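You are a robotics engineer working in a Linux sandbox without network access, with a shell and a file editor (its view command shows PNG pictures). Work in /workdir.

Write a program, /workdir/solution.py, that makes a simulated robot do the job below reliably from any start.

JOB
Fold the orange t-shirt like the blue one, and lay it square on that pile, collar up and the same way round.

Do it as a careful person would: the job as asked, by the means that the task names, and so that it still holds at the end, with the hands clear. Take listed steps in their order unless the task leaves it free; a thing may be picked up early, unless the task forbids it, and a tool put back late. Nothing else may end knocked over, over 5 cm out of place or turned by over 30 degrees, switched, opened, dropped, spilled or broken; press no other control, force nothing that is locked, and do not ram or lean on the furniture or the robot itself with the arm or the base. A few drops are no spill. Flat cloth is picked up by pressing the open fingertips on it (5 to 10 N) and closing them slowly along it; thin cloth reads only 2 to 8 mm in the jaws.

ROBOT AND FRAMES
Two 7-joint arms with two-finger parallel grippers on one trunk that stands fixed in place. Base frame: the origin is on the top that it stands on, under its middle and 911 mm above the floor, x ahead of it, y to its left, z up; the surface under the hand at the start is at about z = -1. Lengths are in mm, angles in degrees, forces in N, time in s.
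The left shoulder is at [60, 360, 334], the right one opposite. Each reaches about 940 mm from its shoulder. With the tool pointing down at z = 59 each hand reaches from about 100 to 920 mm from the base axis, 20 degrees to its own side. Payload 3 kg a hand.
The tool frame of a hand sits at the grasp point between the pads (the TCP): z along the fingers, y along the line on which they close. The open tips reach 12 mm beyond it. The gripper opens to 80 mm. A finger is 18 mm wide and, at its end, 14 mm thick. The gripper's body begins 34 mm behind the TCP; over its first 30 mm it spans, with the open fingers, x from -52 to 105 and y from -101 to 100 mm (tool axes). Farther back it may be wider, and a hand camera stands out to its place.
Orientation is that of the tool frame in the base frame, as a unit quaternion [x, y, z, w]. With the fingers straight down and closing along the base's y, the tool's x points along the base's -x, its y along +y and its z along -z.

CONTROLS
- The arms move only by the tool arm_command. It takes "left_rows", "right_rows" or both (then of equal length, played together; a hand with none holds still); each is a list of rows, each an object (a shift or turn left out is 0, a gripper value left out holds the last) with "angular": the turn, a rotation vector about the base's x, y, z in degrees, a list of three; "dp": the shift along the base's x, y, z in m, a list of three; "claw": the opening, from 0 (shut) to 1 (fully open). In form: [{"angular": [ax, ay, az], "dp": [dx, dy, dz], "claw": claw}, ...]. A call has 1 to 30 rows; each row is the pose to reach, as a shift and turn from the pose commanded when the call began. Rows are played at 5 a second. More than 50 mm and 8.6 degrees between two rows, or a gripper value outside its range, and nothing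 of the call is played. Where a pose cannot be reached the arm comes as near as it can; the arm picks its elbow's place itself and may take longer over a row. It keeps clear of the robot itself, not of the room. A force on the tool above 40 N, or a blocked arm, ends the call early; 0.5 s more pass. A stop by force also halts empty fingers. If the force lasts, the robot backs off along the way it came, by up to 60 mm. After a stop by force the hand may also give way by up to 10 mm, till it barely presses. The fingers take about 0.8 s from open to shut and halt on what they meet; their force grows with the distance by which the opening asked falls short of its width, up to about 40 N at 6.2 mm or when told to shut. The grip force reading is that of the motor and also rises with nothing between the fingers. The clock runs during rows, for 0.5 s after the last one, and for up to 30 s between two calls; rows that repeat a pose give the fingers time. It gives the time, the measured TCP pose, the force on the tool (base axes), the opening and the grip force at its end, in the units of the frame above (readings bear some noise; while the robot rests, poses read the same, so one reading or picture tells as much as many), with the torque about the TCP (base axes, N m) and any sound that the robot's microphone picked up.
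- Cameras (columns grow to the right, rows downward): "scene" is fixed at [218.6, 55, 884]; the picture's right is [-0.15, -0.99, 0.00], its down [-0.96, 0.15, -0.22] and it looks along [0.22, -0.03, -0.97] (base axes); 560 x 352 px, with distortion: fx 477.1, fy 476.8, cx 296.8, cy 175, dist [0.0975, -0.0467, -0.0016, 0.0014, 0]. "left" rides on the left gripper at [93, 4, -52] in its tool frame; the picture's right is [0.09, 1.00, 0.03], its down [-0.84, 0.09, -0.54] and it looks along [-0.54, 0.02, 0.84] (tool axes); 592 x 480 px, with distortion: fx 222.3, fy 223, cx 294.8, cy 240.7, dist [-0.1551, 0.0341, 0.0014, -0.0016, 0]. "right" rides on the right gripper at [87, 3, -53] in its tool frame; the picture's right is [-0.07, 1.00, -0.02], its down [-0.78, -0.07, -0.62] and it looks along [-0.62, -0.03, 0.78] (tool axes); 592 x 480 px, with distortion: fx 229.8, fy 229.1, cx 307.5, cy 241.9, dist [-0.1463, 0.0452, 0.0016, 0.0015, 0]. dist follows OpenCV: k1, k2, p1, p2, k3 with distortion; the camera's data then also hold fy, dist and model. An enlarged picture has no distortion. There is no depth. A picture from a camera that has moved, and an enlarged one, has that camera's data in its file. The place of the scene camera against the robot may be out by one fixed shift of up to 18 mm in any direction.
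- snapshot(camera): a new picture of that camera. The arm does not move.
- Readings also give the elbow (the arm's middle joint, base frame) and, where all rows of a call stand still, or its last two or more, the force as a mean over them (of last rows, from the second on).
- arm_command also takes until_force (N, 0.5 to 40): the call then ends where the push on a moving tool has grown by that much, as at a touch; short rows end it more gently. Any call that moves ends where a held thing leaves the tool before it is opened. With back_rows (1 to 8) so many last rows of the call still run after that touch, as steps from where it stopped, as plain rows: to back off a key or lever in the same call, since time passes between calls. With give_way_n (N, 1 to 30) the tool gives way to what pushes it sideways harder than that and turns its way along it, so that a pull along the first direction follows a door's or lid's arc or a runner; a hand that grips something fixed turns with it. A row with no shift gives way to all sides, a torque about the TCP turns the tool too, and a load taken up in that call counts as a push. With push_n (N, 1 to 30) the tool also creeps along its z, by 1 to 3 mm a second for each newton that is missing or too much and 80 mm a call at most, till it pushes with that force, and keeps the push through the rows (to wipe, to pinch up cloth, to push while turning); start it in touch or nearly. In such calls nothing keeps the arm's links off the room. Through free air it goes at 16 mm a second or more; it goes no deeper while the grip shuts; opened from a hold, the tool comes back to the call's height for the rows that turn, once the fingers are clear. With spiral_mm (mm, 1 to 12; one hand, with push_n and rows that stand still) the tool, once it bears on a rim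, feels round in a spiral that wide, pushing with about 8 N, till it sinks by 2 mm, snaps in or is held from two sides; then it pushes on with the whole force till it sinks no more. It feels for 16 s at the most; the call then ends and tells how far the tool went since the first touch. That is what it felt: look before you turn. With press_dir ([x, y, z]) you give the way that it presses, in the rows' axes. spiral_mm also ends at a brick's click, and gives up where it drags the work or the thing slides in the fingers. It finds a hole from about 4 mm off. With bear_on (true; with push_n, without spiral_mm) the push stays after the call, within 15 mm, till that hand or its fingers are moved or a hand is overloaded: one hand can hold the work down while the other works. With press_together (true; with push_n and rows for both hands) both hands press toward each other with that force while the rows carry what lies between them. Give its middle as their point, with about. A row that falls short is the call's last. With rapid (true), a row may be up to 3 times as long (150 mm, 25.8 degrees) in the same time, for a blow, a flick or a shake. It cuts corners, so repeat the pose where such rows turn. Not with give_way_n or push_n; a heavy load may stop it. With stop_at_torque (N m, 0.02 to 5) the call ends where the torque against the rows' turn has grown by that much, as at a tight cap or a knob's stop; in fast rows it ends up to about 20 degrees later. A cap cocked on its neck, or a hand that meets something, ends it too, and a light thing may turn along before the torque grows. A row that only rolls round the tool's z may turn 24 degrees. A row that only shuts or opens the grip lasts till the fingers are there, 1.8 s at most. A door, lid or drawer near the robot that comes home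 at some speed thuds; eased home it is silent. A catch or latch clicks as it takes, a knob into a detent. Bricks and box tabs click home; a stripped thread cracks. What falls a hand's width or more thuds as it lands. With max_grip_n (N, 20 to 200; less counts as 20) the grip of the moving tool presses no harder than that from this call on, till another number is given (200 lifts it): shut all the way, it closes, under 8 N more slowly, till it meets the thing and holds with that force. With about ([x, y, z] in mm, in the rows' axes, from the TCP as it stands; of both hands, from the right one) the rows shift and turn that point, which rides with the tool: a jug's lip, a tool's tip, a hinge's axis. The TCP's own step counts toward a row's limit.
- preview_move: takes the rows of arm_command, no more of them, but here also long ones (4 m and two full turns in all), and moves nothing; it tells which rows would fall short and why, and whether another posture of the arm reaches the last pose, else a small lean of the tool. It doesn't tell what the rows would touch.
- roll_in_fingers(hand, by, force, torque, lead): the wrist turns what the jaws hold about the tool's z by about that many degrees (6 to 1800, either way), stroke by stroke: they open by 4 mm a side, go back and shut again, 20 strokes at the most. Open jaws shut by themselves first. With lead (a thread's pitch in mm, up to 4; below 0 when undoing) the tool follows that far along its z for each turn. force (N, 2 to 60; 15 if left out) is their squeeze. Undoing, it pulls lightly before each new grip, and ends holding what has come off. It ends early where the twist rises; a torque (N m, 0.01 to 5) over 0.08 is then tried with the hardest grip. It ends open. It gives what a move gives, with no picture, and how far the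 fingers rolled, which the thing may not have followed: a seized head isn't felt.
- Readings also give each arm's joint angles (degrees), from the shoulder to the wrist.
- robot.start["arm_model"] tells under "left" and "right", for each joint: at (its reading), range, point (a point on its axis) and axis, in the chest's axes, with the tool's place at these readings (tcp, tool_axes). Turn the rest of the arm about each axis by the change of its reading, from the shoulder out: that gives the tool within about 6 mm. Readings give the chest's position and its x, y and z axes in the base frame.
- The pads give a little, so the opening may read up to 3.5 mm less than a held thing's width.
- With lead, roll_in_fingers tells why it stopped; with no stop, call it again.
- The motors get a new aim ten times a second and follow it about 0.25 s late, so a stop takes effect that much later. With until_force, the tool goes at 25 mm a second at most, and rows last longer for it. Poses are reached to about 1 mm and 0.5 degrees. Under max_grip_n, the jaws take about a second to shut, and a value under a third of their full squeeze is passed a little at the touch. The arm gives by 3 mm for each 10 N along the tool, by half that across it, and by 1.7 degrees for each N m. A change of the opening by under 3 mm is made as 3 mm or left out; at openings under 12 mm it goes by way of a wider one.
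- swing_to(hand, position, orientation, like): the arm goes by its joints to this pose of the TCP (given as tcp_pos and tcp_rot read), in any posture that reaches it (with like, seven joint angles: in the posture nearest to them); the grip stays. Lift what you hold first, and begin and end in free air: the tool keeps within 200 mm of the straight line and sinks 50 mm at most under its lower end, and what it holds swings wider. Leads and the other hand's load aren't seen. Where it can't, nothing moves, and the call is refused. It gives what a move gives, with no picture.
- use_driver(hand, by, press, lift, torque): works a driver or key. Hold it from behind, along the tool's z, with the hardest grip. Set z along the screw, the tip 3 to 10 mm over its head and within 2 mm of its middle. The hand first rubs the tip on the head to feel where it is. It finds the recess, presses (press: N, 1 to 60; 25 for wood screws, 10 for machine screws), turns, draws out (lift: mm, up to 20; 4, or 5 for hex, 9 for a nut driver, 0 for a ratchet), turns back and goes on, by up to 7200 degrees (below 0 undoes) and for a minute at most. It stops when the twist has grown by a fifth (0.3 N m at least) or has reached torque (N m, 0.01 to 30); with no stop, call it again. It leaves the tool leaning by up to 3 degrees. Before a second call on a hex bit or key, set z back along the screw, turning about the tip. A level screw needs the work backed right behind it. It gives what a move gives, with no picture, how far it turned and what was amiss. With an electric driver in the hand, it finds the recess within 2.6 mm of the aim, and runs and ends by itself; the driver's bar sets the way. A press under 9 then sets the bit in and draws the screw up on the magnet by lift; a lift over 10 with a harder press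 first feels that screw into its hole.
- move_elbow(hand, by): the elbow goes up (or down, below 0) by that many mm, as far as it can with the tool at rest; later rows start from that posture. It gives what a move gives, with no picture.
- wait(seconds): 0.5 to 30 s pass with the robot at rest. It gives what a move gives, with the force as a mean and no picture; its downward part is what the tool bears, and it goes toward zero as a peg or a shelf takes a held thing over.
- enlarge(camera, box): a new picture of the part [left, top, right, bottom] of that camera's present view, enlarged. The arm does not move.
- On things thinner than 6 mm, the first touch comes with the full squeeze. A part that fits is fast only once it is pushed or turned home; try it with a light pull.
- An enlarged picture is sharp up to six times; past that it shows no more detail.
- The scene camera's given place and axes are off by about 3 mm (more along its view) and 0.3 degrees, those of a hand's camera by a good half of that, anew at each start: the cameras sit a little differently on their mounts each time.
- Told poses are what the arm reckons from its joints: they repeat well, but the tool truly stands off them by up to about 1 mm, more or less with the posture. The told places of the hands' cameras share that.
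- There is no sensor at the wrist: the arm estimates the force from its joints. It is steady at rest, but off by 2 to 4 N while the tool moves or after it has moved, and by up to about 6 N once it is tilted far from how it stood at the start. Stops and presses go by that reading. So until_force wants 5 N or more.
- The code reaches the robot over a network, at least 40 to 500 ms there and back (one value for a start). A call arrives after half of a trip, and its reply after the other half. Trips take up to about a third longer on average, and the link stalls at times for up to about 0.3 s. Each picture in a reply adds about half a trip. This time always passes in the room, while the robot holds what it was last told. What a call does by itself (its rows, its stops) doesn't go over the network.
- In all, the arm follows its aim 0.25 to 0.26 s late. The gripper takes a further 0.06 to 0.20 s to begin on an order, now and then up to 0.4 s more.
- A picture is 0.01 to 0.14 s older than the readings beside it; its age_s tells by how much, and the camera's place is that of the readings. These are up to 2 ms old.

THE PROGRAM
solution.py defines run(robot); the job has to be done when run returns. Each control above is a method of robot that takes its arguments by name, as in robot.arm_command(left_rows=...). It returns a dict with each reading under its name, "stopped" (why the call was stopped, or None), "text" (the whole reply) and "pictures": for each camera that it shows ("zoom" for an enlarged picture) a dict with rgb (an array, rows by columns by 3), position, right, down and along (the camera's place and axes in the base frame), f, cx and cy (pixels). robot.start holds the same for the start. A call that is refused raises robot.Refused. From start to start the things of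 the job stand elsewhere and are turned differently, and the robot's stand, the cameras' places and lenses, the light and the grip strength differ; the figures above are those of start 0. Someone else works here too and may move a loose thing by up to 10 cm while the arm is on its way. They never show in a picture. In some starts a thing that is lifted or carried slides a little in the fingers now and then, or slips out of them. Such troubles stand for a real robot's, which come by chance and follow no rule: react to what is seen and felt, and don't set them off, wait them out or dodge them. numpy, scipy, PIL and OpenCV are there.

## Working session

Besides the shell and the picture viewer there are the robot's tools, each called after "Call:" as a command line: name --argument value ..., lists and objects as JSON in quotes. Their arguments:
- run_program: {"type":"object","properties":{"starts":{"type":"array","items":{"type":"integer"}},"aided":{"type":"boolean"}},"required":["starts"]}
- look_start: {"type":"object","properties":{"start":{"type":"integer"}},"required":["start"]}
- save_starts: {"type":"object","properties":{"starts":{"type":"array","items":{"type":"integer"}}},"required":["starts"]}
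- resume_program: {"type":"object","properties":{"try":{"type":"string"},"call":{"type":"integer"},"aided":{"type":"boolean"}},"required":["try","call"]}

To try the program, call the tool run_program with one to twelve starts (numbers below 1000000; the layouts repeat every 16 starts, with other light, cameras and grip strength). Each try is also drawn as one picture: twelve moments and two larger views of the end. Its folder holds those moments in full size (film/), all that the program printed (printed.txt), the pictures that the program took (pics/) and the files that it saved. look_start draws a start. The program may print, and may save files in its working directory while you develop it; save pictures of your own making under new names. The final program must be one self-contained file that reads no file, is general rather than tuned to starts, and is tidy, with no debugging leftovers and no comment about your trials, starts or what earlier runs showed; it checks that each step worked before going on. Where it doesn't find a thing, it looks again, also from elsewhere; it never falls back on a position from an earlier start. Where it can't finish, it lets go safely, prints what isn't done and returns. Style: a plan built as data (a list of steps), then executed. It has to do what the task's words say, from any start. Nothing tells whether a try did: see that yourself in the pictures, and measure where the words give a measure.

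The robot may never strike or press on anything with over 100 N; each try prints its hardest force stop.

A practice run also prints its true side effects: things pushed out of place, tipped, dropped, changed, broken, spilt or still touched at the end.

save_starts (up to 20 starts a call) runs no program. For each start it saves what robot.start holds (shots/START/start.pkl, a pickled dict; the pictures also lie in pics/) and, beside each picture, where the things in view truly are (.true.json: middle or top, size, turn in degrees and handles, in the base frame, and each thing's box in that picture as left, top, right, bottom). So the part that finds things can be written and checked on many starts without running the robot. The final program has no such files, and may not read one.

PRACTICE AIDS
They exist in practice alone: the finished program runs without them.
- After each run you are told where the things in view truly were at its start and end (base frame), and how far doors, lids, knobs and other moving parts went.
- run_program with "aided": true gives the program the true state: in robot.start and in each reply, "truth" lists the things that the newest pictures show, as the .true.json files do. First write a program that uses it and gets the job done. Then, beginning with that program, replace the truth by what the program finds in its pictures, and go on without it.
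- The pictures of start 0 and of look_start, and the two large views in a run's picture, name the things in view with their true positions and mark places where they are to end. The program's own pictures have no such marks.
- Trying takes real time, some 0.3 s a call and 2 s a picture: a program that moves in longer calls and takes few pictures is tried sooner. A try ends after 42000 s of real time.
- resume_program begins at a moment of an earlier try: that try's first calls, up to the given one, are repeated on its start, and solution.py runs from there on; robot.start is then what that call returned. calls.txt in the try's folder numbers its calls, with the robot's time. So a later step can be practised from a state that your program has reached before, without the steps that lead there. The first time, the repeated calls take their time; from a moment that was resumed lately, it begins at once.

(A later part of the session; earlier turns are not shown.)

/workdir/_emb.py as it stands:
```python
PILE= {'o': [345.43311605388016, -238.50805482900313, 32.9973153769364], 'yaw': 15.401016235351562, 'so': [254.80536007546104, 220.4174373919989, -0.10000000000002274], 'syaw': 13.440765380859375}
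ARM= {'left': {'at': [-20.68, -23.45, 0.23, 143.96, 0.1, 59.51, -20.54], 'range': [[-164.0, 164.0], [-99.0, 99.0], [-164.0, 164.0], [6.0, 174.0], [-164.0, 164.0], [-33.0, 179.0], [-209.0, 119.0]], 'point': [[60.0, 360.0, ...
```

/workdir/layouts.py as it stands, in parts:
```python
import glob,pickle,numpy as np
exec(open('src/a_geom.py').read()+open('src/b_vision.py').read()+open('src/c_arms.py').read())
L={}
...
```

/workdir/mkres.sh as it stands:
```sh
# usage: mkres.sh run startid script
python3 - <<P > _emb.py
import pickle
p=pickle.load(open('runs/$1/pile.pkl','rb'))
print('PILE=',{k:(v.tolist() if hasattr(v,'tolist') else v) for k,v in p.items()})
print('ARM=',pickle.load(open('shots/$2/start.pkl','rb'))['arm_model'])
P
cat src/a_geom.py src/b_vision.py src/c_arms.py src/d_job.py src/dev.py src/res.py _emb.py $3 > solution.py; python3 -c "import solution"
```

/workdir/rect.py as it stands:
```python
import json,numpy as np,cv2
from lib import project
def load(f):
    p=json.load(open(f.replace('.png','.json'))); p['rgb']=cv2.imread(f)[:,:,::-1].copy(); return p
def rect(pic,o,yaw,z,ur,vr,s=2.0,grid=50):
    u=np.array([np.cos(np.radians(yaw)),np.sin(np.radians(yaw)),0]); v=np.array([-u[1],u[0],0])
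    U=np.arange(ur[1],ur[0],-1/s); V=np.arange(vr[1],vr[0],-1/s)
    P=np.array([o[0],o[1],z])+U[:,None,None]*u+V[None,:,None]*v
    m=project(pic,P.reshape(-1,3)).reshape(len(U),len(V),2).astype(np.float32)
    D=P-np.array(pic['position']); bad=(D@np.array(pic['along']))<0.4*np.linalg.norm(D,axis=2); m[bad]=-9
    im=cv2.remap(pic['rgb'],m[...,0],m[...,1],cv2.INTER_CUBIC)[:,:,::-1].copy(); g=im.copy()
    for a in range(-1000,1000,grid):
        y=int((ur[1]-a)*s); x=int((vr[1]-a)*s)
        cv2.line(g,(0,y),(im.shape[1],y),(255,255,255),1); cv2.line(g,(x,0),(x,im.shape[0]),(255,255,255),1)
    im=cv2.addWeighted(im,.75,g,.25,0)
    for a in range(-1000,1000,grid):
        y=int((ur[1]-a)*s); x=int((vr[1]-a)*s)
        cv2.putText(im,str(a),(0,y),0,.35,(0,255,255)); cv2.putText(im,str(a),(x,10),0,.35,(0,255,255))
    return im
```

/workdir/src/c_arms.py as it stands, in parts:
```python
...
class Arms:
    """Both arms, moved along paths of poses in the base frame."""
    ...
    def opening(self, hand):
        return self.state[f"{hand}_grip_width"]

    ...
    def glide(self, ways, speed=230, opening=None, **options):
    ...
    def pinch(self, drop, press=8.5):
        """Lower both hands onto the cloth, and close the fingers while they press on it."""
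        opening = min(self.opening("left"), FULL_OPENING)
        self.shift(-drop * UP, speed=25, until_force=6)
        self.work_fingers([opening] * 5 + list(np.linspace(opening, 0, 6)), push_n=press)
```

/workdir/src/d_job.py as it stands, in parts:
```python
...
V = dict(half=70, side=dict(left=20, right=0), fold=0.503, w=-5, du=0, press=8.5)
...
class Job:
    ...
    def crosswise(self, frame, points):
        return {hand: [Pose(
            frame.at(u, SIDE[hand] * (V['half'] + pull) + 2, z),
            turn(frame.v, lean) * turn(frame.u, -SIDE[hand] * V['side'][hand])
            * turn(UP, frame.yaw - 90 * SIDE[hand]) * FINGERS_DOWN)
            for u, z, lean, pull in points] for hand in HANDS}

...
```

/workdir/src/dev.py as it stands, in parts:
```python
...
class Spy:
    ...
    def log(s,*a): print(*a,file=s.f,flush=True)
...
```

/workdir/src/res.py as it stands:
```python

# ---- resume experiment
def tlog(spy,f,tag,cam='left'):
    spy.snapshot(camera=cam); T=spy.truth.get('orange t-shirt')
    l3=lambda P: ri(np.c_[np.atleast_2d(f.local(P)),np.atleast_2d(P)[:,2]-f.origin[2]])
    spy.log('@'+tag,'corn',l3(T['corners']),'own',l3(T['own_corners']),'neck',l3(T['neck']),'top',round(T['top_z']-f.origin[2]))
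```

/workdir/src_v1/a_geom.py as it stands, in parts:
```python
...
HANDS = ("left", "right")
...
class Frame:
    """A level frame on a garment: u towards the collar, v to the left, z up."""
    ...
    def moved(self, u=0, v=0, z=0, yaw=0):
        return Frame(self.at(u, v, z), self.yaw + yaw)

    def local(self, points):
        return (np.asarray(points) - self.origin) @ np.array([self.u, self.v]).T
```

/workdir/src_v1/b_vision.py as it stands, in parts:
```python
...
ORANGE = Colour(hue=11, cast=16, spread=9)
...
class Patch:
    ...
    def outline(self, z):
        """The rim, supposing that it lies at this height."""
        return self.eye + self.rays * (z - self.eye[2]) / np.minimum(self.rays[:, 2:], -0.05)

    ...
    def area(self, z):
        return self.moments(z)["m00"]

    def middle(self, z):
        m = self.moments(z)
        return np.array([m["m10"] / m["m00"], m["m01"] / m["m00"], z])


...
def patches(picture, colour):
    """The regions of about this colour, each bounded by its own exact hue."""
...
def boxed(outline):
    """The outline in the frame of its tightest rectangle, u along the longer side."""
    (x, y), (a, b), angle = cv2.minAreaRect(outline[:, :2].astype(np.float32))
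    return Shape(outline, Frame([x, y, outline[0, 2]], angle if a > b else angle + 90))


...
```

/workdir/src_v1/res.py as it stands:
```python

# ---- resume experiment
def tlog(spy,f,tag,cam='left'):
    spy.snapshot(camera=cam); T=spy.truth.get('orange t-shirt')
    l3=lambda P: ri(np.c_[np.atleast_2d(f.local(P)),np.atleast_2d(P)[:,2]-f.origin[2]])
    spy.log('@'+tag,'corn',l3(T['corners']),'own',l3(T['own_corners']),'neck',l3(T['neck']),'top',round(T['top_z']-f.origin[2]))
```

Call:
run_program --starts '[0,15,12,8,13,14,2,10]' --aided true

```text
start 0: the program ran to its end; ended at 103 s after 52 calls; force stops 0; side effects: none; picture: runs/014_start0/film.png
truly, at the start (base frame, mm): orange t-shirt middle [419.0, 2.0, 1.0], its own corners (two of the hem, then the upper outer ends) [[226.0, 212.0, 1.0], [158.0, -114.0, 1.0], [479.0, -269.0, 2.0], [582.0, 225.0, 2.0]], the middle of its top edge [617.0, -40.0, 1.0], 100% lying open; cider vinegar bottle middle [799.0, -216.0, 106.0], turned 175.0 degrees; folded blue t-shirt middle [309.0, -364.0, 37.0]; splint basket middle [729.0, 423.0, 42.0], turned -102.0 degrees; folded yellow t-shirt middle [301.0, -367.0, 17.0]; linen board middle [306.0, -367.0, 3.0], turned -118.0 degrees; spreader disc middle [877.0, 32.0, 9.0], turned 10.0 degrees; coffee strainer middle [854.0, 162.0, 21.0], turned 10.0 degrees
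truly, at the end (base frame, mm): orange t-shirt middle [302.0, -347.0, 57.0], its own corners (two of the hem, then the upper outer ends) [[410.0, -355.0, 52.0], [375.0, -422.0, 55.0], [365.0, -325.0, 60.0], [330.0, -410.0, 55.0]], the middle of its top edge [402.0, -395.0, 50.0], 28% lying open; folded blue t-shirt middle [308.0, -364.0, 35.0]; folded yellow t-shirt middle [301.0, -367.0, 16.0]; linen board middle [306.0, -367.0, 3.0], turned -118.0 degrees; cider vinegar bottle middle [799.0, -216.0, 106.0], turned 175.0 degrees
truly, parts that move: peninsula drawer slides from 0 (shut) to 382 (open) mm: -0 at the start, -0 to -0 on the way, -0 at the end

start 15: the program ran to its end; ended at 99 s after 52 calls; force stops 0; side effects: none; picture: runs/014_start15/film.png
truly, at the start (base frame, mm): orange t-shirt middle [435.0, 119.0, -5.0], its own corners (two of the hem, then the upper outer ends) [[262.0, 345.0, -5.0], [165.0, 27.0, -5.0], [472.0, -156.0, -4.0], [618.0, 327.0, -4.0]], the middle of its top edge [629.0, 60.0, -5.0], 100% lying open; splint basket middle [688.0, 488.0, 36.0], turned -96.0 degrees; corn relish jar middle [840.0, -92.0, 54.0], turned 176.0 degrees; nutmeg shaker middle [876.0, 355.0, 39.0], turned 156.0 degrees; spreader disc middle [860.0, 102.0, 3.0], turned -8.0 degrees; folded blue t-shirt middle [316.0, -299.0, 31.0]
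truly, at the end (base frame, mm): orange t-shirt middle [303.0, -299.0, 51.0], its own corners (two of the hem, then the upper outer ends) [[405.0, -261.0, 47.0], [407.0, -332.0, 48.0], [332.0, -242.0, 54.0], [363.0, -343.0, 50.0]], the middle of its top edge [414.0, -284.0, 45.0], 28% lying open; folded blue t-shirt middle [315.0, -299.0, 29.0]; folded yellow t-shirt middle [310.0, -305.0, 10.0]; linen board middle [315.0, -303.0, -3.0], turned -87.0 degrees
truly, parts that move: peninsula drawer slides from 0 (shut) to 382 (open) mm: 27.6 at the start, 27.6 to 27.6 on the way, 27.6 at the end

start 12: the program ran to its end; ended at 103 s after 52 calls; force stops 0; side effects: none; picture: runs/014_start12/film.png
truly, at the start (base frame, mm): orange t-shirt middle [463.0, 142.0, 0.0], its own corners (two of the hem, then the upper outer ends) [[220.0, 291.0, 0.0], [244.0, -41.0, 0.0], [596.0, -101.0, 0.0], [558.0, 401.0, 3.0]], the middle of its top edge [665.0, 157.0, 0.0], 100% lying open; splint basket middle [596.0, 519.0, 40.0], turned -88.0 degrees; oregano shaker middle [880.0, -69.0, 44.0], turned 171.0 degrees; folded blue t-shirt middle [294.0, -202.0, 35.0]
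truly, at the end (base frame, mm): orange t-shirt middle [279.0, -202.0, 55.0], its own corners (two of the hem, then the upper outer ends) [[381.0, -120.0, 56.0], [389.0, -230.0, 54.0], [298.0, -139.0, 59.0], [326.0, -259.0, 55.0]], the middle of its top edge [386.0, -172.0, 51.0], 28% lying open; folded blue t-shirt middle [294.0, -202.0, 34.0]; folded yellow t-shirt middle [290.0, -209.0, 15.0]; linen board middle [294.0, -206.0, 2.0], turned -80.0 degrees
truly, parts that move: peninsula drawer slides from 0 (shut) to 382 (open) mm: -0 at the start, -0 to -0 on the way, -0 at the end

start 8: the program ran to its end; ended at 123 s after 52 calls; force stops 0; side effects: none; picture: runs/014_start8/film.png
truly, at the start (base frame, mm): orange t-shirt middle [446.0, 263.0, -7.0], its own corners (two of the hem, then the upper outer ends) [[172.0, 345.0, -7.0], [281.0, 30.0, -7.0], [636.0, 62.0, -6.0], [472.0, 539.0, -6.0]], the middle of its top edge [637.0, 329.0, -7.0], 100% lying open; splint basket middle [451.0, 669.0, 34.0], turned -91.0 degrees; folded blue t-shirt middle [423.0, -164.0, 29.0]; cider vinegar bottle middle [900.0, 139.0, 98.0], turned -178.0 degrees; folded yellow t-shirt middle [419.0, -171.0, 9.0]; linen board middle [423.0, -168.0, -5.0], turned -80.0 degrees
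truly, at the end (base frame, mm): orange t-shirt middle [407.0, -167.0, 49.0], its own corners (two of the hem, then the upper outer ends) [[512.0, -114.0, 44.0], [517.0, -176.0, 48.0], [424.0, -99.0, 56.0], [458.0, -220.0, 48.0]], the middle of its top edge [512.0, -133.0, 48.0], 27% lying open; folded blue t-shirt middle [422.0, -164.0, 27.0]; folded yellow t-shirt middle [419.0, -171.0, 8.0]; linen board middle [423.0, -168.0, -5.0], turned -80.0 degrees
truly, parts that move: peninsula drawer slides from 0 (shut) to 382 (open) mm: -0 at the start, -0 to -0 on the way, -0 at the end

start 13: the program ran to its end; ended at 119 s after 52 calls; force stops 0; side effects: none; picture: runs/014_start13/film.png
truly, at the start (base frame, mm): orange t-shirt middle [487.0, 278.0, 0.0], its own corners (two of the hem, then the upper outer ends) [[253.0, 441.0, -1.0], [258.0, 108.0, 0.0], [605.0, 28.0, 0.0], [598.0, 532.0, 0.0]], the middle of its top edge [690.0, 281.0, -1.0], 100% lying open; splint basket middle [458.0, 649.0, 40.0], turned -81.0 degrees; nutmeg shaker middle [930.0, 135.0, 44.0], turned -108.0 degrees
truly, at the end (base frame, mm): orange t-shirt middle [301.0, -125.0, 54.0], its own corners (two of the hem, then the upper outer ends) [[399.0, -44.0, 51.0], [423.0, -146.0, 59.0], [308.0, -51.0, 65.0], [343.0, -187.0, 56.0]], the middle of its top edge [402.0, -79.0, 53.0], 27% lying open; folded blue t-shirt middle [319.0, -128.0, 33.0]; folded yellow t-shirt middle [315.0, -136.0, 15.0]; linen board middle [319.0, -133.0, 2.0], turned -78.0 degrees
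truly, parts that move: peninsula drawer slides from 0 (shut) to 382 (open) mm: -0 at the start, -0 to -0 on the way, -0 at the end

start 14: the program ran to its end; ended at 113 s after 52 calls; force stops 0; side effects: none; picture: runs/014_start14/film.png
truly, at the start (base frame, mm): orange t-shirt middle [533.0, 75.0, 2.0], its own corners (two of the hem, then the upper outer ends) [[389.0, 322.0, 1.0], [253.0, 18.0, 2.0], [535.0, -202.0, 2.0], [740.0, 259.0, 2.0]], the middle of its top edge [718.0, -7.0, 1.0], 100% lying open; splint basket middle [745.0, 512.0, 42.0], turned -79.0 degrees; laundry starch box middle [961.0, -43.0, 70.0], turned 166.0 degrees; folded blue t-shirt middle [304.0, -207.0, 37.0]; coffee strainer middle [867.0, 253.0, 22.0], turned 31.0 degrees; linen board middle [301.0, -210.0, 4.0], turned -114.0 degrees
truly, at the end (base frame, mm): orange t-shirt middle [291.0, -203.0, 57.0], its own corners (two of the hem, then the upper outer ends) [[400.0, -216.0, 53.0], [368.0, -275.0, 56.0], [354.0, -177.0, 62.0], [316.0, -274.0, 58.0]], the middle of its top edge [396.0, -236.0, 54.0], 28% lying open; folded blue t-shirt middle [303.0, -207.0, 35.0]; folded yellow t-shirt middle [296.0, -211.0, 17.0]; linen board middle [301.0, -210.0, 4.0], turned -114.0 degrees
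truly, parts that move: peninsula drawer slides from 0 (shut) to 382 (open) mm: -0 at the start, -0 to -0 on the way, -0 at the end

start 2: the program ran to its end; ended at 106 s after 52 calls; force stops 0; side effects: none; picture: runs/014_start2/film.png
truly, at the start (base frame, mm): orange t-shirt middle [533.0, 180.0, 0.0], its own corners (two of the hem, then the upper outer ends) [[271.0, 294.0, -1.0], [342.0, -30.0, 5.0], [698.0, -42.0, 0.0], [591.0, 451.0, 0.0]], the middle of its top edge [731.0, 223.0, -1.0], 100% lying open; splint basket middle [598.0, 645.0, 40.0], turned -71.0 degrees; folded blue t-shirt middle [312.0, -174.0, 35.0]
truly, at the end (base frame, mm): orange t-shirt middle [299.0, -174.0, 55.0], its own corners (two of the hem, then the upper outer ends) [[383.0, -96.0, 52.0], [410.0, -159.0, 59.0], [304.0, -110.0, 59.0], [370.0, -200.0, 56.0]], the middle of its top edge [392.0, -117.0, 54.0], 28% lying open; folded blue t-shirt middle [311.0, -174.0, 33.0]; folded yellow t-shirt middle [310.0, -182.0, 15.0]; linen board middle [313.0, -178.0, 1.0], turned -64.0 degrees
truly, parts that move: peninsula drawer slides from 0 (shut) to 382 (open) mm: -0 at the start, -0 to -0 on the way, -0 at the end

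start 10: the program ran to its end; ended at 116 s after 52 calls; force stops 0; side effects: none; picture: runs/014_start10/film.png
truly, at the start (base frame, mm): orange t-shirt middle [456.0, 167.0, 0.0], its own corners (two of the hem, then the upper outer ends) [[266.0, 380.0, -1.0], [193.0, 56.0, 0.0], [510.0, -104.0, 1.0], [623.0, 387.0, 0.0]], the middle of its top edge [653.0, 122.0, -1.0], 100% lying open; splint basket middle [579.0, 583.0, 40.0], turned -95.0 degrees; nutmeg shaker middle [301.0, 581.0, 44.0], turned 72.0 degrees; corn relish jar middle [886.0, -1.0, 59.0], turned -154.0 degrees; folded blue t-shirt middle [376.0, -193.0, 35.0]; linen board middle [376.0, -197.0, 2.0], turned -78.0 degrees
truly, at the end (base frame, mm): orange t-shirt middle [361.0, -199.0, 54.0], its own corners (two of the hem, then the upper outer ends) [[469.0, -168.0, 58.0], [476.0, -210.0, 59.0], [376.0, -128.0, 62.0], [407.0, -273.0, 58.0]], the middle of its top edge [465.0, -167.0, 61.0], 25% lying open; folded blue t-shirt middle [370.0, -194.0, 33.0]; folded yellow t-shirt middle [370.0, -201.0, 15.0]; linen board middle [376.0, -197.0, 2.0], turned -78.0 degrees
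truly, parts that move: peninsula drawer slides from 0 (shut) to 382 (open) mm: 40 at the start, 40 to 40 on the way, 40 at the end
```

```bash
cd /workdir; for d in runs/014*; do echo "== $d"; grep '^@' $d/log.txt | grep -v 'variant\|real'; done
```

```text
== runs/014_start0
@survey table 0.4 pile z [ 214.6 -313.2   44.5] true top 47.0 W 177.0 L 213
@pinch_side moved 9 table err 1.4 w [3.1, 3.6]
@measure_strip r [-87, -87, -87, -88, -87] l [88, 87, 88, 87, 86] L 445 at [2, 15] own [[7, 13], [8, -25], [348, 66], [340, -71]] neck [435, 10] h 22
@pinch_middle moved 6 w [7.4, 7.2]
@carry moved 4 w [7.2, 7.0]
@carry corn [[316, 90], [225, 104], [225, -71], [299, -84]] own [[253, 48], [255, -27], [276, 56], [257, -36]] neck [290, 8] h 269
@lay [55, 60, 40]
@let_go corn [[194, 107], [-8, 90], [-10, -75], [195, -88]] own [[194, 48], [192, -27], [142, 55], [146, -36]] neck [205, 9] h 30
@inspect corn [[193, 107], [-9, 90], [-11, -75], [193, -88]] own [[194, 48], [192, -27], [141, 56], [146, -36]] neck [204, 9] h 29
== runs/014_start10
@survey table -3.6 pile z [ 272.3 -218.5   36.9] true top 46.0 W 178.0 L 214
@pinch_side moved 2 table err -1.0 w [3.2, 4.0]
@measure_strip r [-81, -79, -80, -93, -79] l [76, 79, 80, 82, 82] L 444 at [-3, -52] own [[4, -10], [5, -13], [345, 67], [344, -87]] neck [432, 7] h 22
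@pinch_middle moved 3 w [8.4, 8.6]
@carry moved 4 w [8.2, 8.0]
@carry corn [[305, -76], [309, 71], [227, 77], [220, -78]] own [[248, 3], [249, -39], [270, 63], [263, -84]] neck [284, 4] h 264
@lay [35, 35, 12]
@let_go corn [[194, -95], [198, 84], [4, 81], [-4, -70]] own [[204, 2], [202, -40], [124, 63], [120, -85]] neck [202, 5] h 32
@inspect corn [[193, -96], [197, 83], [1, 80], [-6, -71]] own [[204, 2], [200, -40], [123, 63], [118, -85]] neck [200, 4] h 29
@inspect edges [-8, -8] [5, -1] yaw -1.6 fill 0.85
== runs/014_start12
@survey table -2.2 pile z [ 187.8 -223.7   42.5] true top 46.0 W 178.0 L 212
@pinch_side moved 2 table err 0.3 w [4.8, 4.1]
@measure_strip r [-86, -86, -88, -87, -84] l [86, 87, 88, 86, 85] L 443 at [6, -17] own [[7, 16], [12, -24], [349, 67], [341, -76]] neck [437, 10] h 22
@pinch_middle moved 4 w [8.5, 8.8]
@carry moved 4 w [8.2, 8.5]
@carry corn [[303, -77], [299, 88], [199, 81], [214, -79]] own [[252, 61], [247, -41], [269, 61], [255, -62]] neck [285, 10] h 268
@lay [47, 46, 32]
@let_go corn [[195, -93], [198, 105], [9, 88], [4, -87]] own [[211, 62], [198, -47], [128, 61], [130, -63]] neck [209, 10] h 32
@inspect corn [[188, -100], [196, 105], [5, 87], [0, -84]] own [[210, 62], [196, -47], [125, 60], [128, -63]] neck [204, 10] h 30
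== runs/014_start13
@survey table -5.2 pile z [ 214.  -152.1   40.8] true top 46.0 W 177.0 L 213
@pinch_side moved 3 table err -2.6 w [3.3, 4.1]
@measure_strip r [-86, -85, -86, -84, -82] l [83, 84, 87, 84, 82] L 445 at [-9, -73] own [[2, 14], [10, -16], [349, 70], [333, -80]] neck [434, 11] h 23
@pinch_middle moved 2 w [7.0, 8.5]
@carry moved 6 w [7.0, 8.1]
@carry corn [[305, -64], [317, 85], [209, 88], [214, -81]] own [[250, 50], [246, -46], [279, 72], [255, -68]] neck [287, 22] h 270
@lay [38, 35, 20]
@let_go corn [[194, -97], [196, 104], [5, 82], [4, -84]] own [[207, 60], [205, -44], [118, 76], [117, -65]] neck [203, 25] h 36
@inspect corn [[194, -98], [195, 105], [0, 81], [0, -84]] own [[206, 60], [203, -45], [116, 76], [116, -65]] neck [200, 25] h 31
== runs/014_start14
@survey table -0.9 pile z [ 203.4 -163.2   38.6] true top 48.0 W 178.0 L 215
@pinch_side moved 3 table err -0.2 w [6.5, 4.1]
@measure_strip r [-83, -84, -86, -85, -82] l [82, 84, 86, 84, 84] L 441 at [3, -56] own [[4, 4], [8, -15], [347, 65], [341, -81]] neck [433, 7] h 23
@pinch_middle moved 2 w [7.0, 7.0]
@carry moved 4 w [6.7, 7.0]
@carry corn [[298, 86], [201, 71], [219, -82], [310, -76]] own [[251, 23], [238, -30], [274, 47], [255, -56]] neck [289, 7] h 264
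@lay [55, 60, 40]
@let_go corn [[199, 95], [5, 84], [0, -88], [197, -98]] own [[204, 25], [196, -39], [148, 46], [149, -59]] neck [211, 6] h 33
@inspect corn [[195, 95], [-3, 83], [-4, -88], [192, -98]] own [[201, 26], [194, -41], [144, 45], [145, -59]] neck [205, 6] h 29
== runs/014_start15
@survey table -6.7 pile z [ 206.9 -306.9   38. ] true top 41.0 W 177.0 L 213
@pinch_side moved 3 table err 0.6 w [3.1, 3.7]
@measure_strip r [-84, -86, -86, -85, -83] l [84, 85, 87, 85, 85] L 442 at [3, -74] own [[4, 12], [12, -17], [345, 64], [342, -81]] neck [435, 6] h 21
@pinch_middle moved 3 w [8.1, 8.7]
@carry moved 14 w [8.1, 8.4]
@carry corn [[299, -83], [310, 80], [195, 65], [223, -78]] own [[237, 21], [246, -35], [264, 53], [260, -49]] neck [287, 4] h 269
@lay [47, 46, 32]
@let_go corn [[200, -91], [193, 102], [3, 83], [1, -87]] own [[201, 29], [198, -41], [132, 55], [154, -49]] neck [211, 4] h 36
@inspect corn [[198, -89], [191, 103], [-1, 85], [-1, -87]] own [[201, 29], [196, -42], [130, 55], [152, -49]] neck [208, 5] h 32
== runs/014_start2
@survey table -3.1 pile z [ 215.9 -219.6   39.8] true top 46.0 W 177.0 L 213
@pinch_side moved 2 table err -0.1 w [3.7, 4.1]
@measure_strip r [-83, -85, -86, -84, -78] l [84, 85, 86, 83, 84] L 445 at [-2, 17] own [[4, 2], [8, -18], [346, 66], [345, -81]] neck [435, 4] h 25
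@pinch_middle moved 4 w [7.0, 8.9]
@carry moved 5 w [7.0, 8.5]
@carry corn [[297, -77], [298, 86], [215, 84], [213, -81]] own [[244, 26], [244, -31], [265, 56], [255, -57]] neck [285, 6] h 268
@lay [39, 35, 22]
@let_go corn [[196, -91], [197, 103], [-1, 86], [3, -82]] own [[206, 33], [201, -33], [131, 58], [148, -53]] neck [208, 12] h 30
@inspect corn [[196, -92], [189, 107], [-5, 87], [-1, -82]] own [[205, 33], [200, -35], [129, 57], [145, -53]] neck [203, 10] h 30
== runs/014_start8
@survey table -7.8 pile z [ 315.4 -187.8   34.6] true top 39.0 W 178.0 L 213
@pinch_side moved 2 table err 1.4 w [3.4, 6.8]
@measure_strip r [-85, -86, -85, -86, -84] l [85, 85, 86, 86, 86] L 445 at [-4, -74] own [[8, 7], [10, -16], [349, 68], [344, -78]] neck [436, 8] h 21
@pinch_middle moved 3 w [8.8, 8.2]
@carry moved 8 w [8.5, 8.2]
@carry corn [[297, -79], [304, 86], [201, 71], [225, -83]] own [[244, 21], [237, -33], [272, 62], [261, -60]] neck [285, 9] h 270
@lay [30, 35, 0]
@let_go corn [[199, -86], [201, 91], [3, 83], [2, -88]] own [[208, 30], [201, -30], [127, 63], [134, -62]] neck [206, 11] h 31
@inspect corn [[198, -87], [198, 91], [0, 82], [0, -88]] own [[208, 31], [200, -31], [125, 64], [133, -62]] neck [204, 12] h 28
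```

```bash
cd /workdir && cat > show.py <<'E'
# top views (rectified, pile frame, blue's box drawn) and side zooms of a batch
import glob,sys,pickle,numpy as np,cv2
from rect import load,rect
T=[]
for d in sys.argv[1:]:
    try: p=pickle.load(open(d+'/pile.pkl','rb'))
    except: continue
    z=sorted(glob.glob(d+'/pics/*_zoom.png'))
    top=z[-1] if len(z)>1 else sorted(glob.glob(d+'/pics/*_right.png'))[-1]
    s=1.2; im=rect(load(top),p['o'],p['yaw'],p['o'][2]+18,(-35,250),(-135,135),s,grid=1000)
    cv2.rectangle(im,(int((135-88.5)*s),int((250-213)*s)),(int((135+88.5)*s),int(250*s)),(255,255,0),1)
    cv2.putText(im,d[5:],(5,25),0,.5,(255,255,255))
    side=np.zeros((130,im.shape[1],3),np.uint8)
    if len(z)>1:
        a=cv2.imread(z[-2])[::-1,::-1]; h,w=a.shape[:2]; side=cv2.resize(a[int(h*.36):int(h*.74),int(w*.13):int(w*.87)],side.shape[1::-1],interpolation=cv2.INTER_AREA)
    T.append(np.vstack([im,side]))
while len(T)%4: T.append(T[0]*0)
cv2.imwrite('m1.png',np.vstack([np.hstack(T[i:i+4]) for i in range(0,len(T),4)]))
E
python3 show.py runs/014*
```

```text
(no output)
```

View /workdir/m1.png

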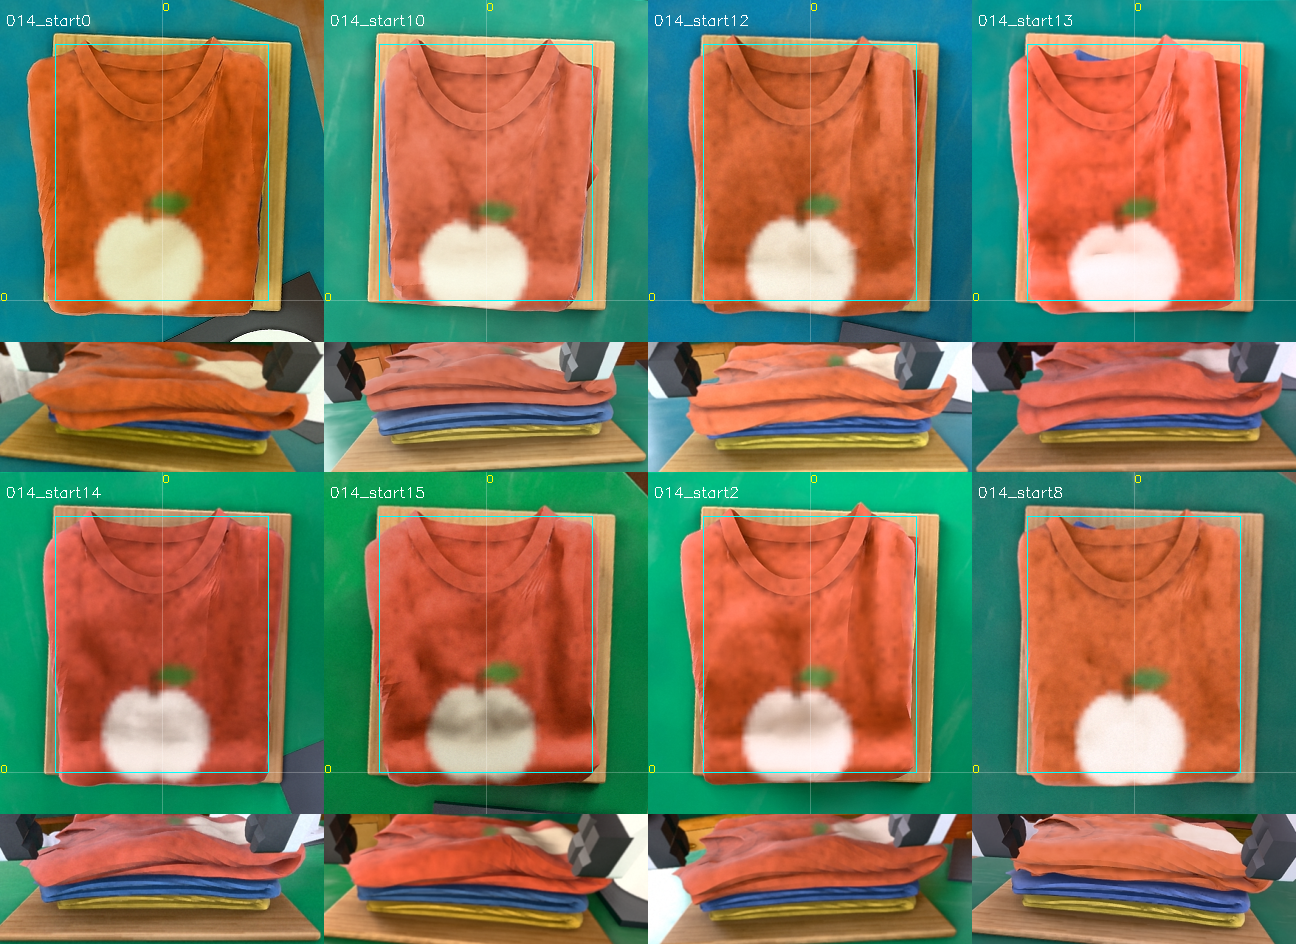

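```bash
cd /workdir && grep -n '^ #\|^@' runs/014_start13/log.txt | cut -c1-120 | sed -n 18,30p; cat > x1.py <<'E'
def run(robot):
    spy=Spy(robot); st=dict(robot.start); st['arm_model']=ARM; spy.start=st
    Arms.camera_mount=lambda s,h: None
    job=Job(spy); a=job.arms
    V.update(half=86-X['inset']); V.update(X); spy.log('@',X)
    hang=198; table=-2.6
    mid=Frame([*PILE['so'][:2],table],PILE['syaw']).moved(u=224)
    a.glide(job.crosswise(mid, [(0, 70, 0, 0), (0, 30, 0, 0)]),opening=X['open']); a.pinch(20,X['press'])
    spy.log('@w',[a.opening(h) for h in HANDS])
    tlog(spy,mid,'pinched')
    a.glide(job.crosswise(mid, [(0, 60, 0, X['pull']/2), (0, hang + 60, 0, X['pull'])]), 125)
    tlog(spy,mid,'hang')
    if X.get('wait'): spy.wait(seconds=5); tlog(spy,mid,'later')
E
cat > ex.sh <<'E'
# ex.sh run id "X"
(echo "X=dict($3)"; cat ${4:-x1.py}) > _x.py; sh mkres.sh $1 $2 _x.py
E
sed -i "s/l3(T\['corners'\])/ri(f.local(T['corners']))/" src/res.py
sh ex.sh 014_start13 13 "inset=18,open=80,press=8.5,pull=2,wait=1"
```

```text
18:@measure_strip r [-86, -85, -86, -84, -82] l [83, 84, 87, 84, 82] L 445 at [-9, -73] own [[2, 14], [10, -16], [349, 7
19: #25 t=55.7 L [446 355 217] fz=1.5 w=79.9 g=0.0 q=[14, -19, -20, 158, 21, 40, -102] R [484 129 217] fz=-0.3 w=79.2 g=
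20: #28 t=61.0 L [454 309  27] fz=2.5 w=79.9 g=0.1 q=[-18, 22, 26, 150, 61, 12, -136] R [476 173  28] fz=-1.6 w=79.2 g=0
21: #29 t=62.9 L [454 309  17] fz=0.8 w=79.9 g=0.1 q=[-23, 25, 30, 149, 60, 9, -136] R [476 174  17] fz=0.2 w=79.2 g=0.0
22: #30 t=72.8 L [455 308  16] fz=18.8 w=7.0 g=24.4 q=[-22, 25, 30, 149, 60, 8, -136] R [477 175  15] fz=8.5 w=8.5 g=7.3
23:@pinch_middle moved 2 w [7.0, 8.5]
24: #31 t=76.4 L [453 310 283] fz=-1.1 w=7.0 g=24.3 q=[-23, -26, 22, 152, 37, 56, -104] R [476 170 281] fz=-2.3 w=8.1 g=
25: #32 t=79.9 L [445 -19 295] fz=0.2 w=7.0 g=24.3 q=[-16, -10, 58, 135, 32, 37, -56] R [ 480 -155  295] fz=-1.2 w=8.1 g
26:@carry moved 6 w [7.0, 8.1]
27:@carry corn [[305, -64], [317, 85], [209, 88], [214, -81]] own [[250, 50], [246, -46], [279, 72], [255, -68]] neck [2
28: #35 t=87.3 L [234 -73  82] fz=1.2 w=7.0 g=24.6 q=[4, 30, 58, 150, 27, -1, -43] R [ 269 -210   80] fz=-0.8 w=8.1 g=6.
29:@lay [38, 35, 20]
30: #36 t=88.8 L [234 -73  81] fz=1.9 w=28.1 g=0.0 q=[4, 30, 58, 150, 27, -1, -43] R [ 270 -211   81] fz=-0.7 w=28.1 g=0
```

```bash
cd /workdir && for d in runs/014*; do grep -B2 '^@pinch_middle' $d/log.txt | head -2 | sed 's/q=\[[^]]*\]//g' | cut -c1-150; done; ls runs/014_start13/pics/*.png | xargs -n1 basename | tr '\n' ' '
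```

```text
 #29 t=52.1 L [425  79  19] fz=2.8 w=79.4 g=0.1  R [393 -55  18] fz=1.6 w=79.9 g=0.1  stopped in row 5 (left hand): the force on the tool changed by a
 #30 t=61.5 L [425  79  18] fz=9.8 w=7.4 g=13.4  R [394 -54  16] fz=8.4 w=7.2 g=14.7 
 #29 t=53.9 L [444 205  17] fz=4.4 w=79.6 g=0.1  R [430  82  17] fz=1.9 w=80.0 g=0.0  stopped in row 5 (left hand): the force on the tool changed by a
 #30 t=69.2 L [444 204  16] fz=9.4 w=8.4 g=32.0  R [430  83  16] fz=8.1 w=8.6 g=30.6 
 #29 t=50.3 L [446 203  17] fz=3.3 w=79.9 g=0.1  R [462  65  16] fz=1.7 w=79.6 g=0.2  stopped in row 5 (left hand): the force on the tool changed by a
 #30 t=59.9 L [447 202  16] fz=7.8 w=8.5 g=9.5  R [462  66  15] fz=8.6 w=8.8 g=8.1 
 #29 t=62.9 L [454 309  17] fz=0.8 w=79.9 g=0.1  R [476 174  17] fz=0.2 w=79.2 g=0.0  stopped in row 5 (left hand): the force on the tool changed by a
 #30 t=72.8 L [455 308  16] fz=18.8 w=7.0 g=24.4  R [477 175  15] fz=8.5 w=8.5 g=7.3 
 #29 t=61.6 L [530 123  19] fz=2.5 w=79.9 g=0.2  R [493  -6  18] fz=2.1 w=79.9 g=0.0  stopped in row 5 (left hand): the force on the tool changed by a
 #30 t=65.9 L [531 122  18] fz=10.0 w=7.0 g=22.0  R [494  -5  17] fz=9.4 w=7.0 g=22.1 
 #29 t=49.9 L [420 160  12] fz=4.1 w=80.0 g=0.0  R [404  24  11] fz=2.7 w=80.0 g=0.0  stopped in row 5 (left hand): the force on the tool changed by a
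 #30 t=59.1 L [420 159  11] fz=8.8 w=8.1 g=7.9  R [405  25  10] fz=8.3 w=8.7 g=9.8 
 #29 t=53.9 L [505 259  18] fz=1.3 w=79.9 g=0.1  R [531 126  16] fz=0.4 w=79.5 g=0.0  stopped in row 5 (left hand): the force on the tool changed by a
 #30 t=62.7 L [505 257  16] fz=9.3 w=7.0 g=36.0  R [532 127  14] fz=9.1 w=8.9 g=7.7 
 #29 t=65.0 L [406 283  10] fz=2.7 w=79.9 g=0.1  R [470 164   9] fz=1.9 w=79.6 g=0.0  stopped in row 5 (left hand): the force on the tool changed by a
 #30 t=74.6 L [407 281   9] fz=8.8 w=8.8 g=12.1  R [470 165   8] fz=9.0 w=8.2 g=26.3 
000_left.png 000_right.png 000_scene.png 002_left.png 003_right.png 006_left.png 007_right.png 009_left.png 010_right.png 013_left.png 014_right.png 031_left.png 032_right.png 035_left.png 036_right.png 045_left.png 046_right.png 053_right.png 063_right.png 066_left.png 067_zoom.png 068_right.png 069_zoom.png 
```

Call:
resume_program --try "014_start13" --call 25 --aided true

```text
start 13: the program ran to its end; ended at 82 s after 8 calls; force stops 0; side effects: child tee is still touched; picture: runs/015_start13/film.png
truly, at the start (base frame, mm): orange t-shirt middle [487.0, 278.0, 0.0], its own corners (two of the hem, then the upper outer ends) [[253.0, 441.0, -1.0], [258.0, 108.0, 0.0], [605.0, 28.0, 0.0], [598.0, 532.0, 0.0]], the middle of its top edge [690.0, 281.0, -1.0], 100% lying open; splint basket middle [458.0, 649.0, 40.0], turned -81.0 degrees; nutmeg shaker middle [930.0, 135.0, 44.0], turned -108.0 degrees
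truly, at the end (base frame, mm): orange t-shirt middle [466.0, 242.0, 170.0], its own corners (two of the hem, then the upper outer ends) [[451.0, 285.0, 45.0], [461.0, 196.0, 49.0], [475.0, 314.0, 154.0], [473.0, 170.0, 148.0]], the middle of its top edge [489.0, 267.0, 67.0], 10% lying open; folded blue t-shirt middle [320.0, -128.0, 35.0]; splint basket middle [458.0, 649.0, 40.0], turned -81.0 degrees; folded yellow t-shirt middle [316.0, -136.0, 15.0]; spreader disc middle [778.0, 400.0, 8.0], turned -15.0 degrees; linen board middle [319.0, -133.0, 2.0], turned -78.0 degrees
```

```bash
cd /workdir; sh ex.sh 014_start13 13 "inset=18,open=56,press=8.5,pull=0"
```

```text
(no output)
```

Call:
resume_program --try "014_start13" --call 25 --aided true

```text
start 13: the program ran to its end; ended at 70 s after 6 calls; force stops 0; side effects: child tee is still touched; picture: runs/016_start13/film.png
truly, at the start (base frame, mm): orange t-shirt middle [487.0, 278.0, 0.0], its own corners (two of the hem, then the upper outer ends) [[253.0, 441.0, -1.0], [258.0, 108.0, 0.0], [605.0, 28.0, 0.0], [598.0, 532.0, 0.0]], the middle of its top edge [690.0, 281.0, -1.0], 100% lying open; splint basket middle [458.0, 649.0, 40.0], turned -81.0 degrees; nutmeg shaker middle [930.0, 135.0, 44.0], turned -108.0 degrees
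truly, at the end (base frame, mm): orange t-shirt middle [463.0, 243.0, 157.0], its own corners (two of the hem, then the upper outer ends) [[443.0, 289.0, 35.0], [455.0, 205.0, 39.0], [467.0, 299.0, 120.0], [473.0, 185.0, 120.0]], the middle of its top edge [483.0, 266.0, 55.0], 10% lying open; folded blue t-shirt middle [320.0, -128.0, 35.0]; splint basket middle [458.0, 649.0, 40.0], turned -81.0 degrees; folded yellow t-shirt middle [316.0, -136.0, 15.0]; spreader disc middle [778.0, 400.0, 8.0], turned -15.0 degrees; linen board middle [319.0, -133.0, 2.0], turned -78.0 degrees
```

```bash
cd /workdir; sh ex.sh 014_start13 13 "inset=28,open=80,press=8.5,pull=0,side=dict(left=17,right=15)"
```

```text
(no output)
```

Call:
resume_program --try "014_start13" --call 25 --aided true

```text
start 13: the program ran to its end; ended at 71 s after 6 calls; force stops 0; side effects: child tee is still touched; picture: runs/017_start13/film.png
truly, at the start (base frame, mm): orange t-shirt middle [487.0, 278.0, 0.0], its own corners (two of the hem, then the upper outer ends) [[253.0, 441.0, -1.0], [258.0, 108.0, 0.0], [605.0, 28.0, 0.0], [598.0, 532.0, 0.0]], the middle of its top edge [690.0, 281.0, -1.0], 100% lying open; splint basket middle [458.0, 649.0, 40.0], turned -81.0 degrees; nutmeg shaker middle [930.0, 135.0, 44.0], turned -108.0 degrees
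truly, at the end (base frame, mm): orange t-shirt middle [467.0, 242.0, 171.0], its own corners (two of the hem, then the upper outer ends) [[453.0, 267.0, 50.0], [465.0, 196.0, 48.0], [477.0, 315.0, 154.0], [478.0, 167.0, 154.0]], the middle of its top edge [487.0, 268.0, 67.0], 9% lying open; folded blue t-shirt middle [320.0, -128.0, 35.0]; splint basket middle [458.0, 649.0, 40.0], turned -81.0 degrees; spreader disc middle [778.0, 400.0, 8.0], turned -15.0 degrees; folded yellow t-shirt middle [316.0, -136.0, 15.0]; linen board middle [319.0, -133.0, 2.0], turned -78.0 degrees
```

```bash
cd /workdir; for d in runs/01[5-7]*; do grep -B1 '^@w' $d/log.txt | head -1| sed 's/q=\[[^]]*\]//g' | cut -c1-150; grep '^@' $d/log.txt; done
```

```text
 #3 t=70.9 L [455 308  16] fz=9.7 w=7.4 g=25.7  R [478 176  15] fz=8.6 w=8.9 g=6.5 
@ {'inset': 18, 'open': 80, 'press': 8.5, 'pull': 2, 'wait': 1}
@w [7.4, 8.9]
@pinched corn [[167, -68], [170, 86], [-184, 87], [-175, -90]] own [[-187, 28, 2], [-180, -27, 2], [87, 74, 9], [76, -77, 2]] neck [[172, 17, 2]] top 39
@hang corn [[53, 83], [-54, 87], [-52, -80], [40, -64]] own [[-14, 47, 48], [-19, -43, 52], [19, 72, 156], [-7, -69, 151]] neck [[21, 23, 69]] top 273
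@later corn [[58, 84], [-48, 86], [-46, -79], [46, -63]] own [[-7, 47, 48], [-11, -42, 52], [22, 72, 157], [-4, -70, 151]] neck [[28, 24, 70]] top 274
 #3 t=65.7 L [455 308  16] fz=9.8 w=7.4 g=16.6  R [478 176  15] fz=7.9 w=7.8 g=16.6 
@ {'inset': 18, 'open': 56, 'press': 8.5, 'pull': 0}
@w [7.4, 7.8]
@pinched corn [[177, -71], [181, 83], [-196, 87], [-187, -85]] own [[-196, 21, 2], [-188, -19, 2], [98, 71, 9], [85, -79, 2]] neck [[183, 14, 2]] top 33
@hang corn [[30, -71], [44, 92], [-58, 83], [-41, -78]] own [[-14, 53, 38], [-14, -32, 43], [11, 60, 123], [-1, -54, 123]] neck [[19, 24, 58]] top 266
 #3 t=66.3 L [457 298  16] fz=9.8 w=7.0 g=24.8  R [476 186  16] fz=9.6 w=7.0 g=23.9 
@ {'inset': 28, 'open': 80, 'press': 8.5, 'pull': 0, 'side': {'left': 17, 'right': 15}}
@w [7.0, 7.0]
@pinched corn [[169, -69], [170, 84], [-181, 89], [-176, -83]] own [[-186, 28, 2], [-178, -18, 2], [87, 73, 10], [74, -77, 2]] neck [[172, 15, 2]] top 41
@hang corn [[55, 83], [-43, 89], [-52, -75], [41, -61]] own [[-17, 30, 53], [-17, -42, 51], [21, 73, 157], [-2, -73, 157]] neck [[20, 25, 70]] top 275
```

```bash
cd /workdir && cat > strips.py <<'E'
import glob,sys,pickle,numpy as np,cv2
from rect import load,rect
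T=[]
for d in sys.argv[1:]:
    try: p=pickle.load(open(d+'/pile.pkl','rb'))
    except: continue
    pic=p.get('spic') or load(sorted(glob.glob(d+'/pics/*_left.png'))[5])
    im=rect(pic,p['so'],p['syaw'],p['so'][2],(-15,460),(-105,105),1.0,grid=1000)
    cv2.putText(im,d[5:],(5,25),0,.5,(255,255,255)); T.append(im)
cv2.imwrite('m1.png',np.hstack(T))
E
python3 strips.py runs/014*
```

```text
(no output)
```

View /workdir/m1.png

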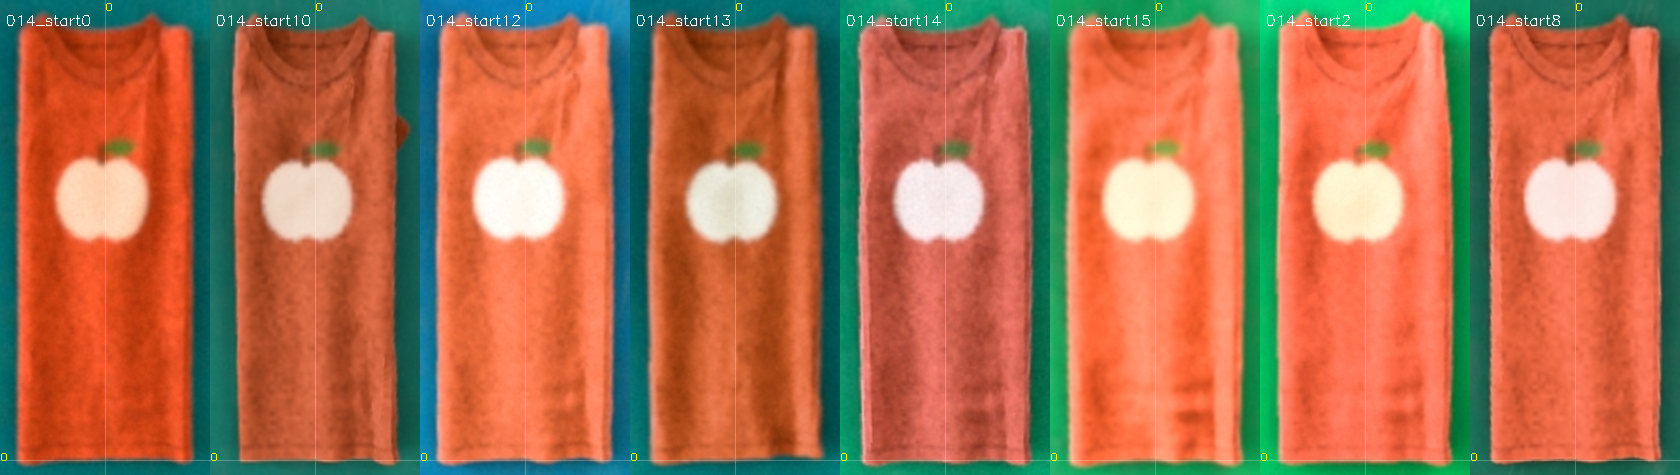

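```bash
cd /workdir && cat > pk.py <<'E'
import glob,sys,pickle
exec(open('src/a_geom.py').read()+open('src/b_vision.py').read())
from rect import load,rect
T=[]
for d in sys.argv[1:]:
    p=pickle.load(open(d+'/pile.pkl','rb')); f=Frame(p['o'],p['yaw']); z=p['o'][2]+18
    pic=load(sorted(glob.glob(d+'/pics/*_right.png'))[-2])
    im=rect(pic,p['o'],p['yaw'],z,(-60,270),(-150,150),1,grid=1000)
    for q in patches(pic,ORANGE):
        pts=f.local(q.outline(z)); cv2.polylines(im,[np.round(np.c_[150-pts[:,1],270-pts[:,0]]).astype(np.int32)],True,(255,0,255),1)
        if np.linalg.norm(f.local(q.middle(z))-[107,0])<100: print(d,q.whole,round(q.area(z)),boxed(q.outline(z)).grid.mean().round(2))
    T.append(im)
while len(T)%4: T.append(T[0]*0)
cv2.imwrite('m1.png',np.vstack([np.hstack(T[i:i+4]) for i in range(0,len(T),4)]))
E
python3 pk.py runs/014*
```

```text
runs/014_start0 True 35345 0.74
runs/014_start10 True 30655 0.72
runs/014_start10 True 36625 0.85
runs/014_start12 True 33928 0.74
runs/014_start13 True 34060 0.74
runs/014_start14 True 34040 0.75
runs/014_start15 True 34033 0.76
runs/014_start2 True 33994 0.75
runs/014_start2 True 4206 0.57
runs/014_start8 True 34141 0.78
```

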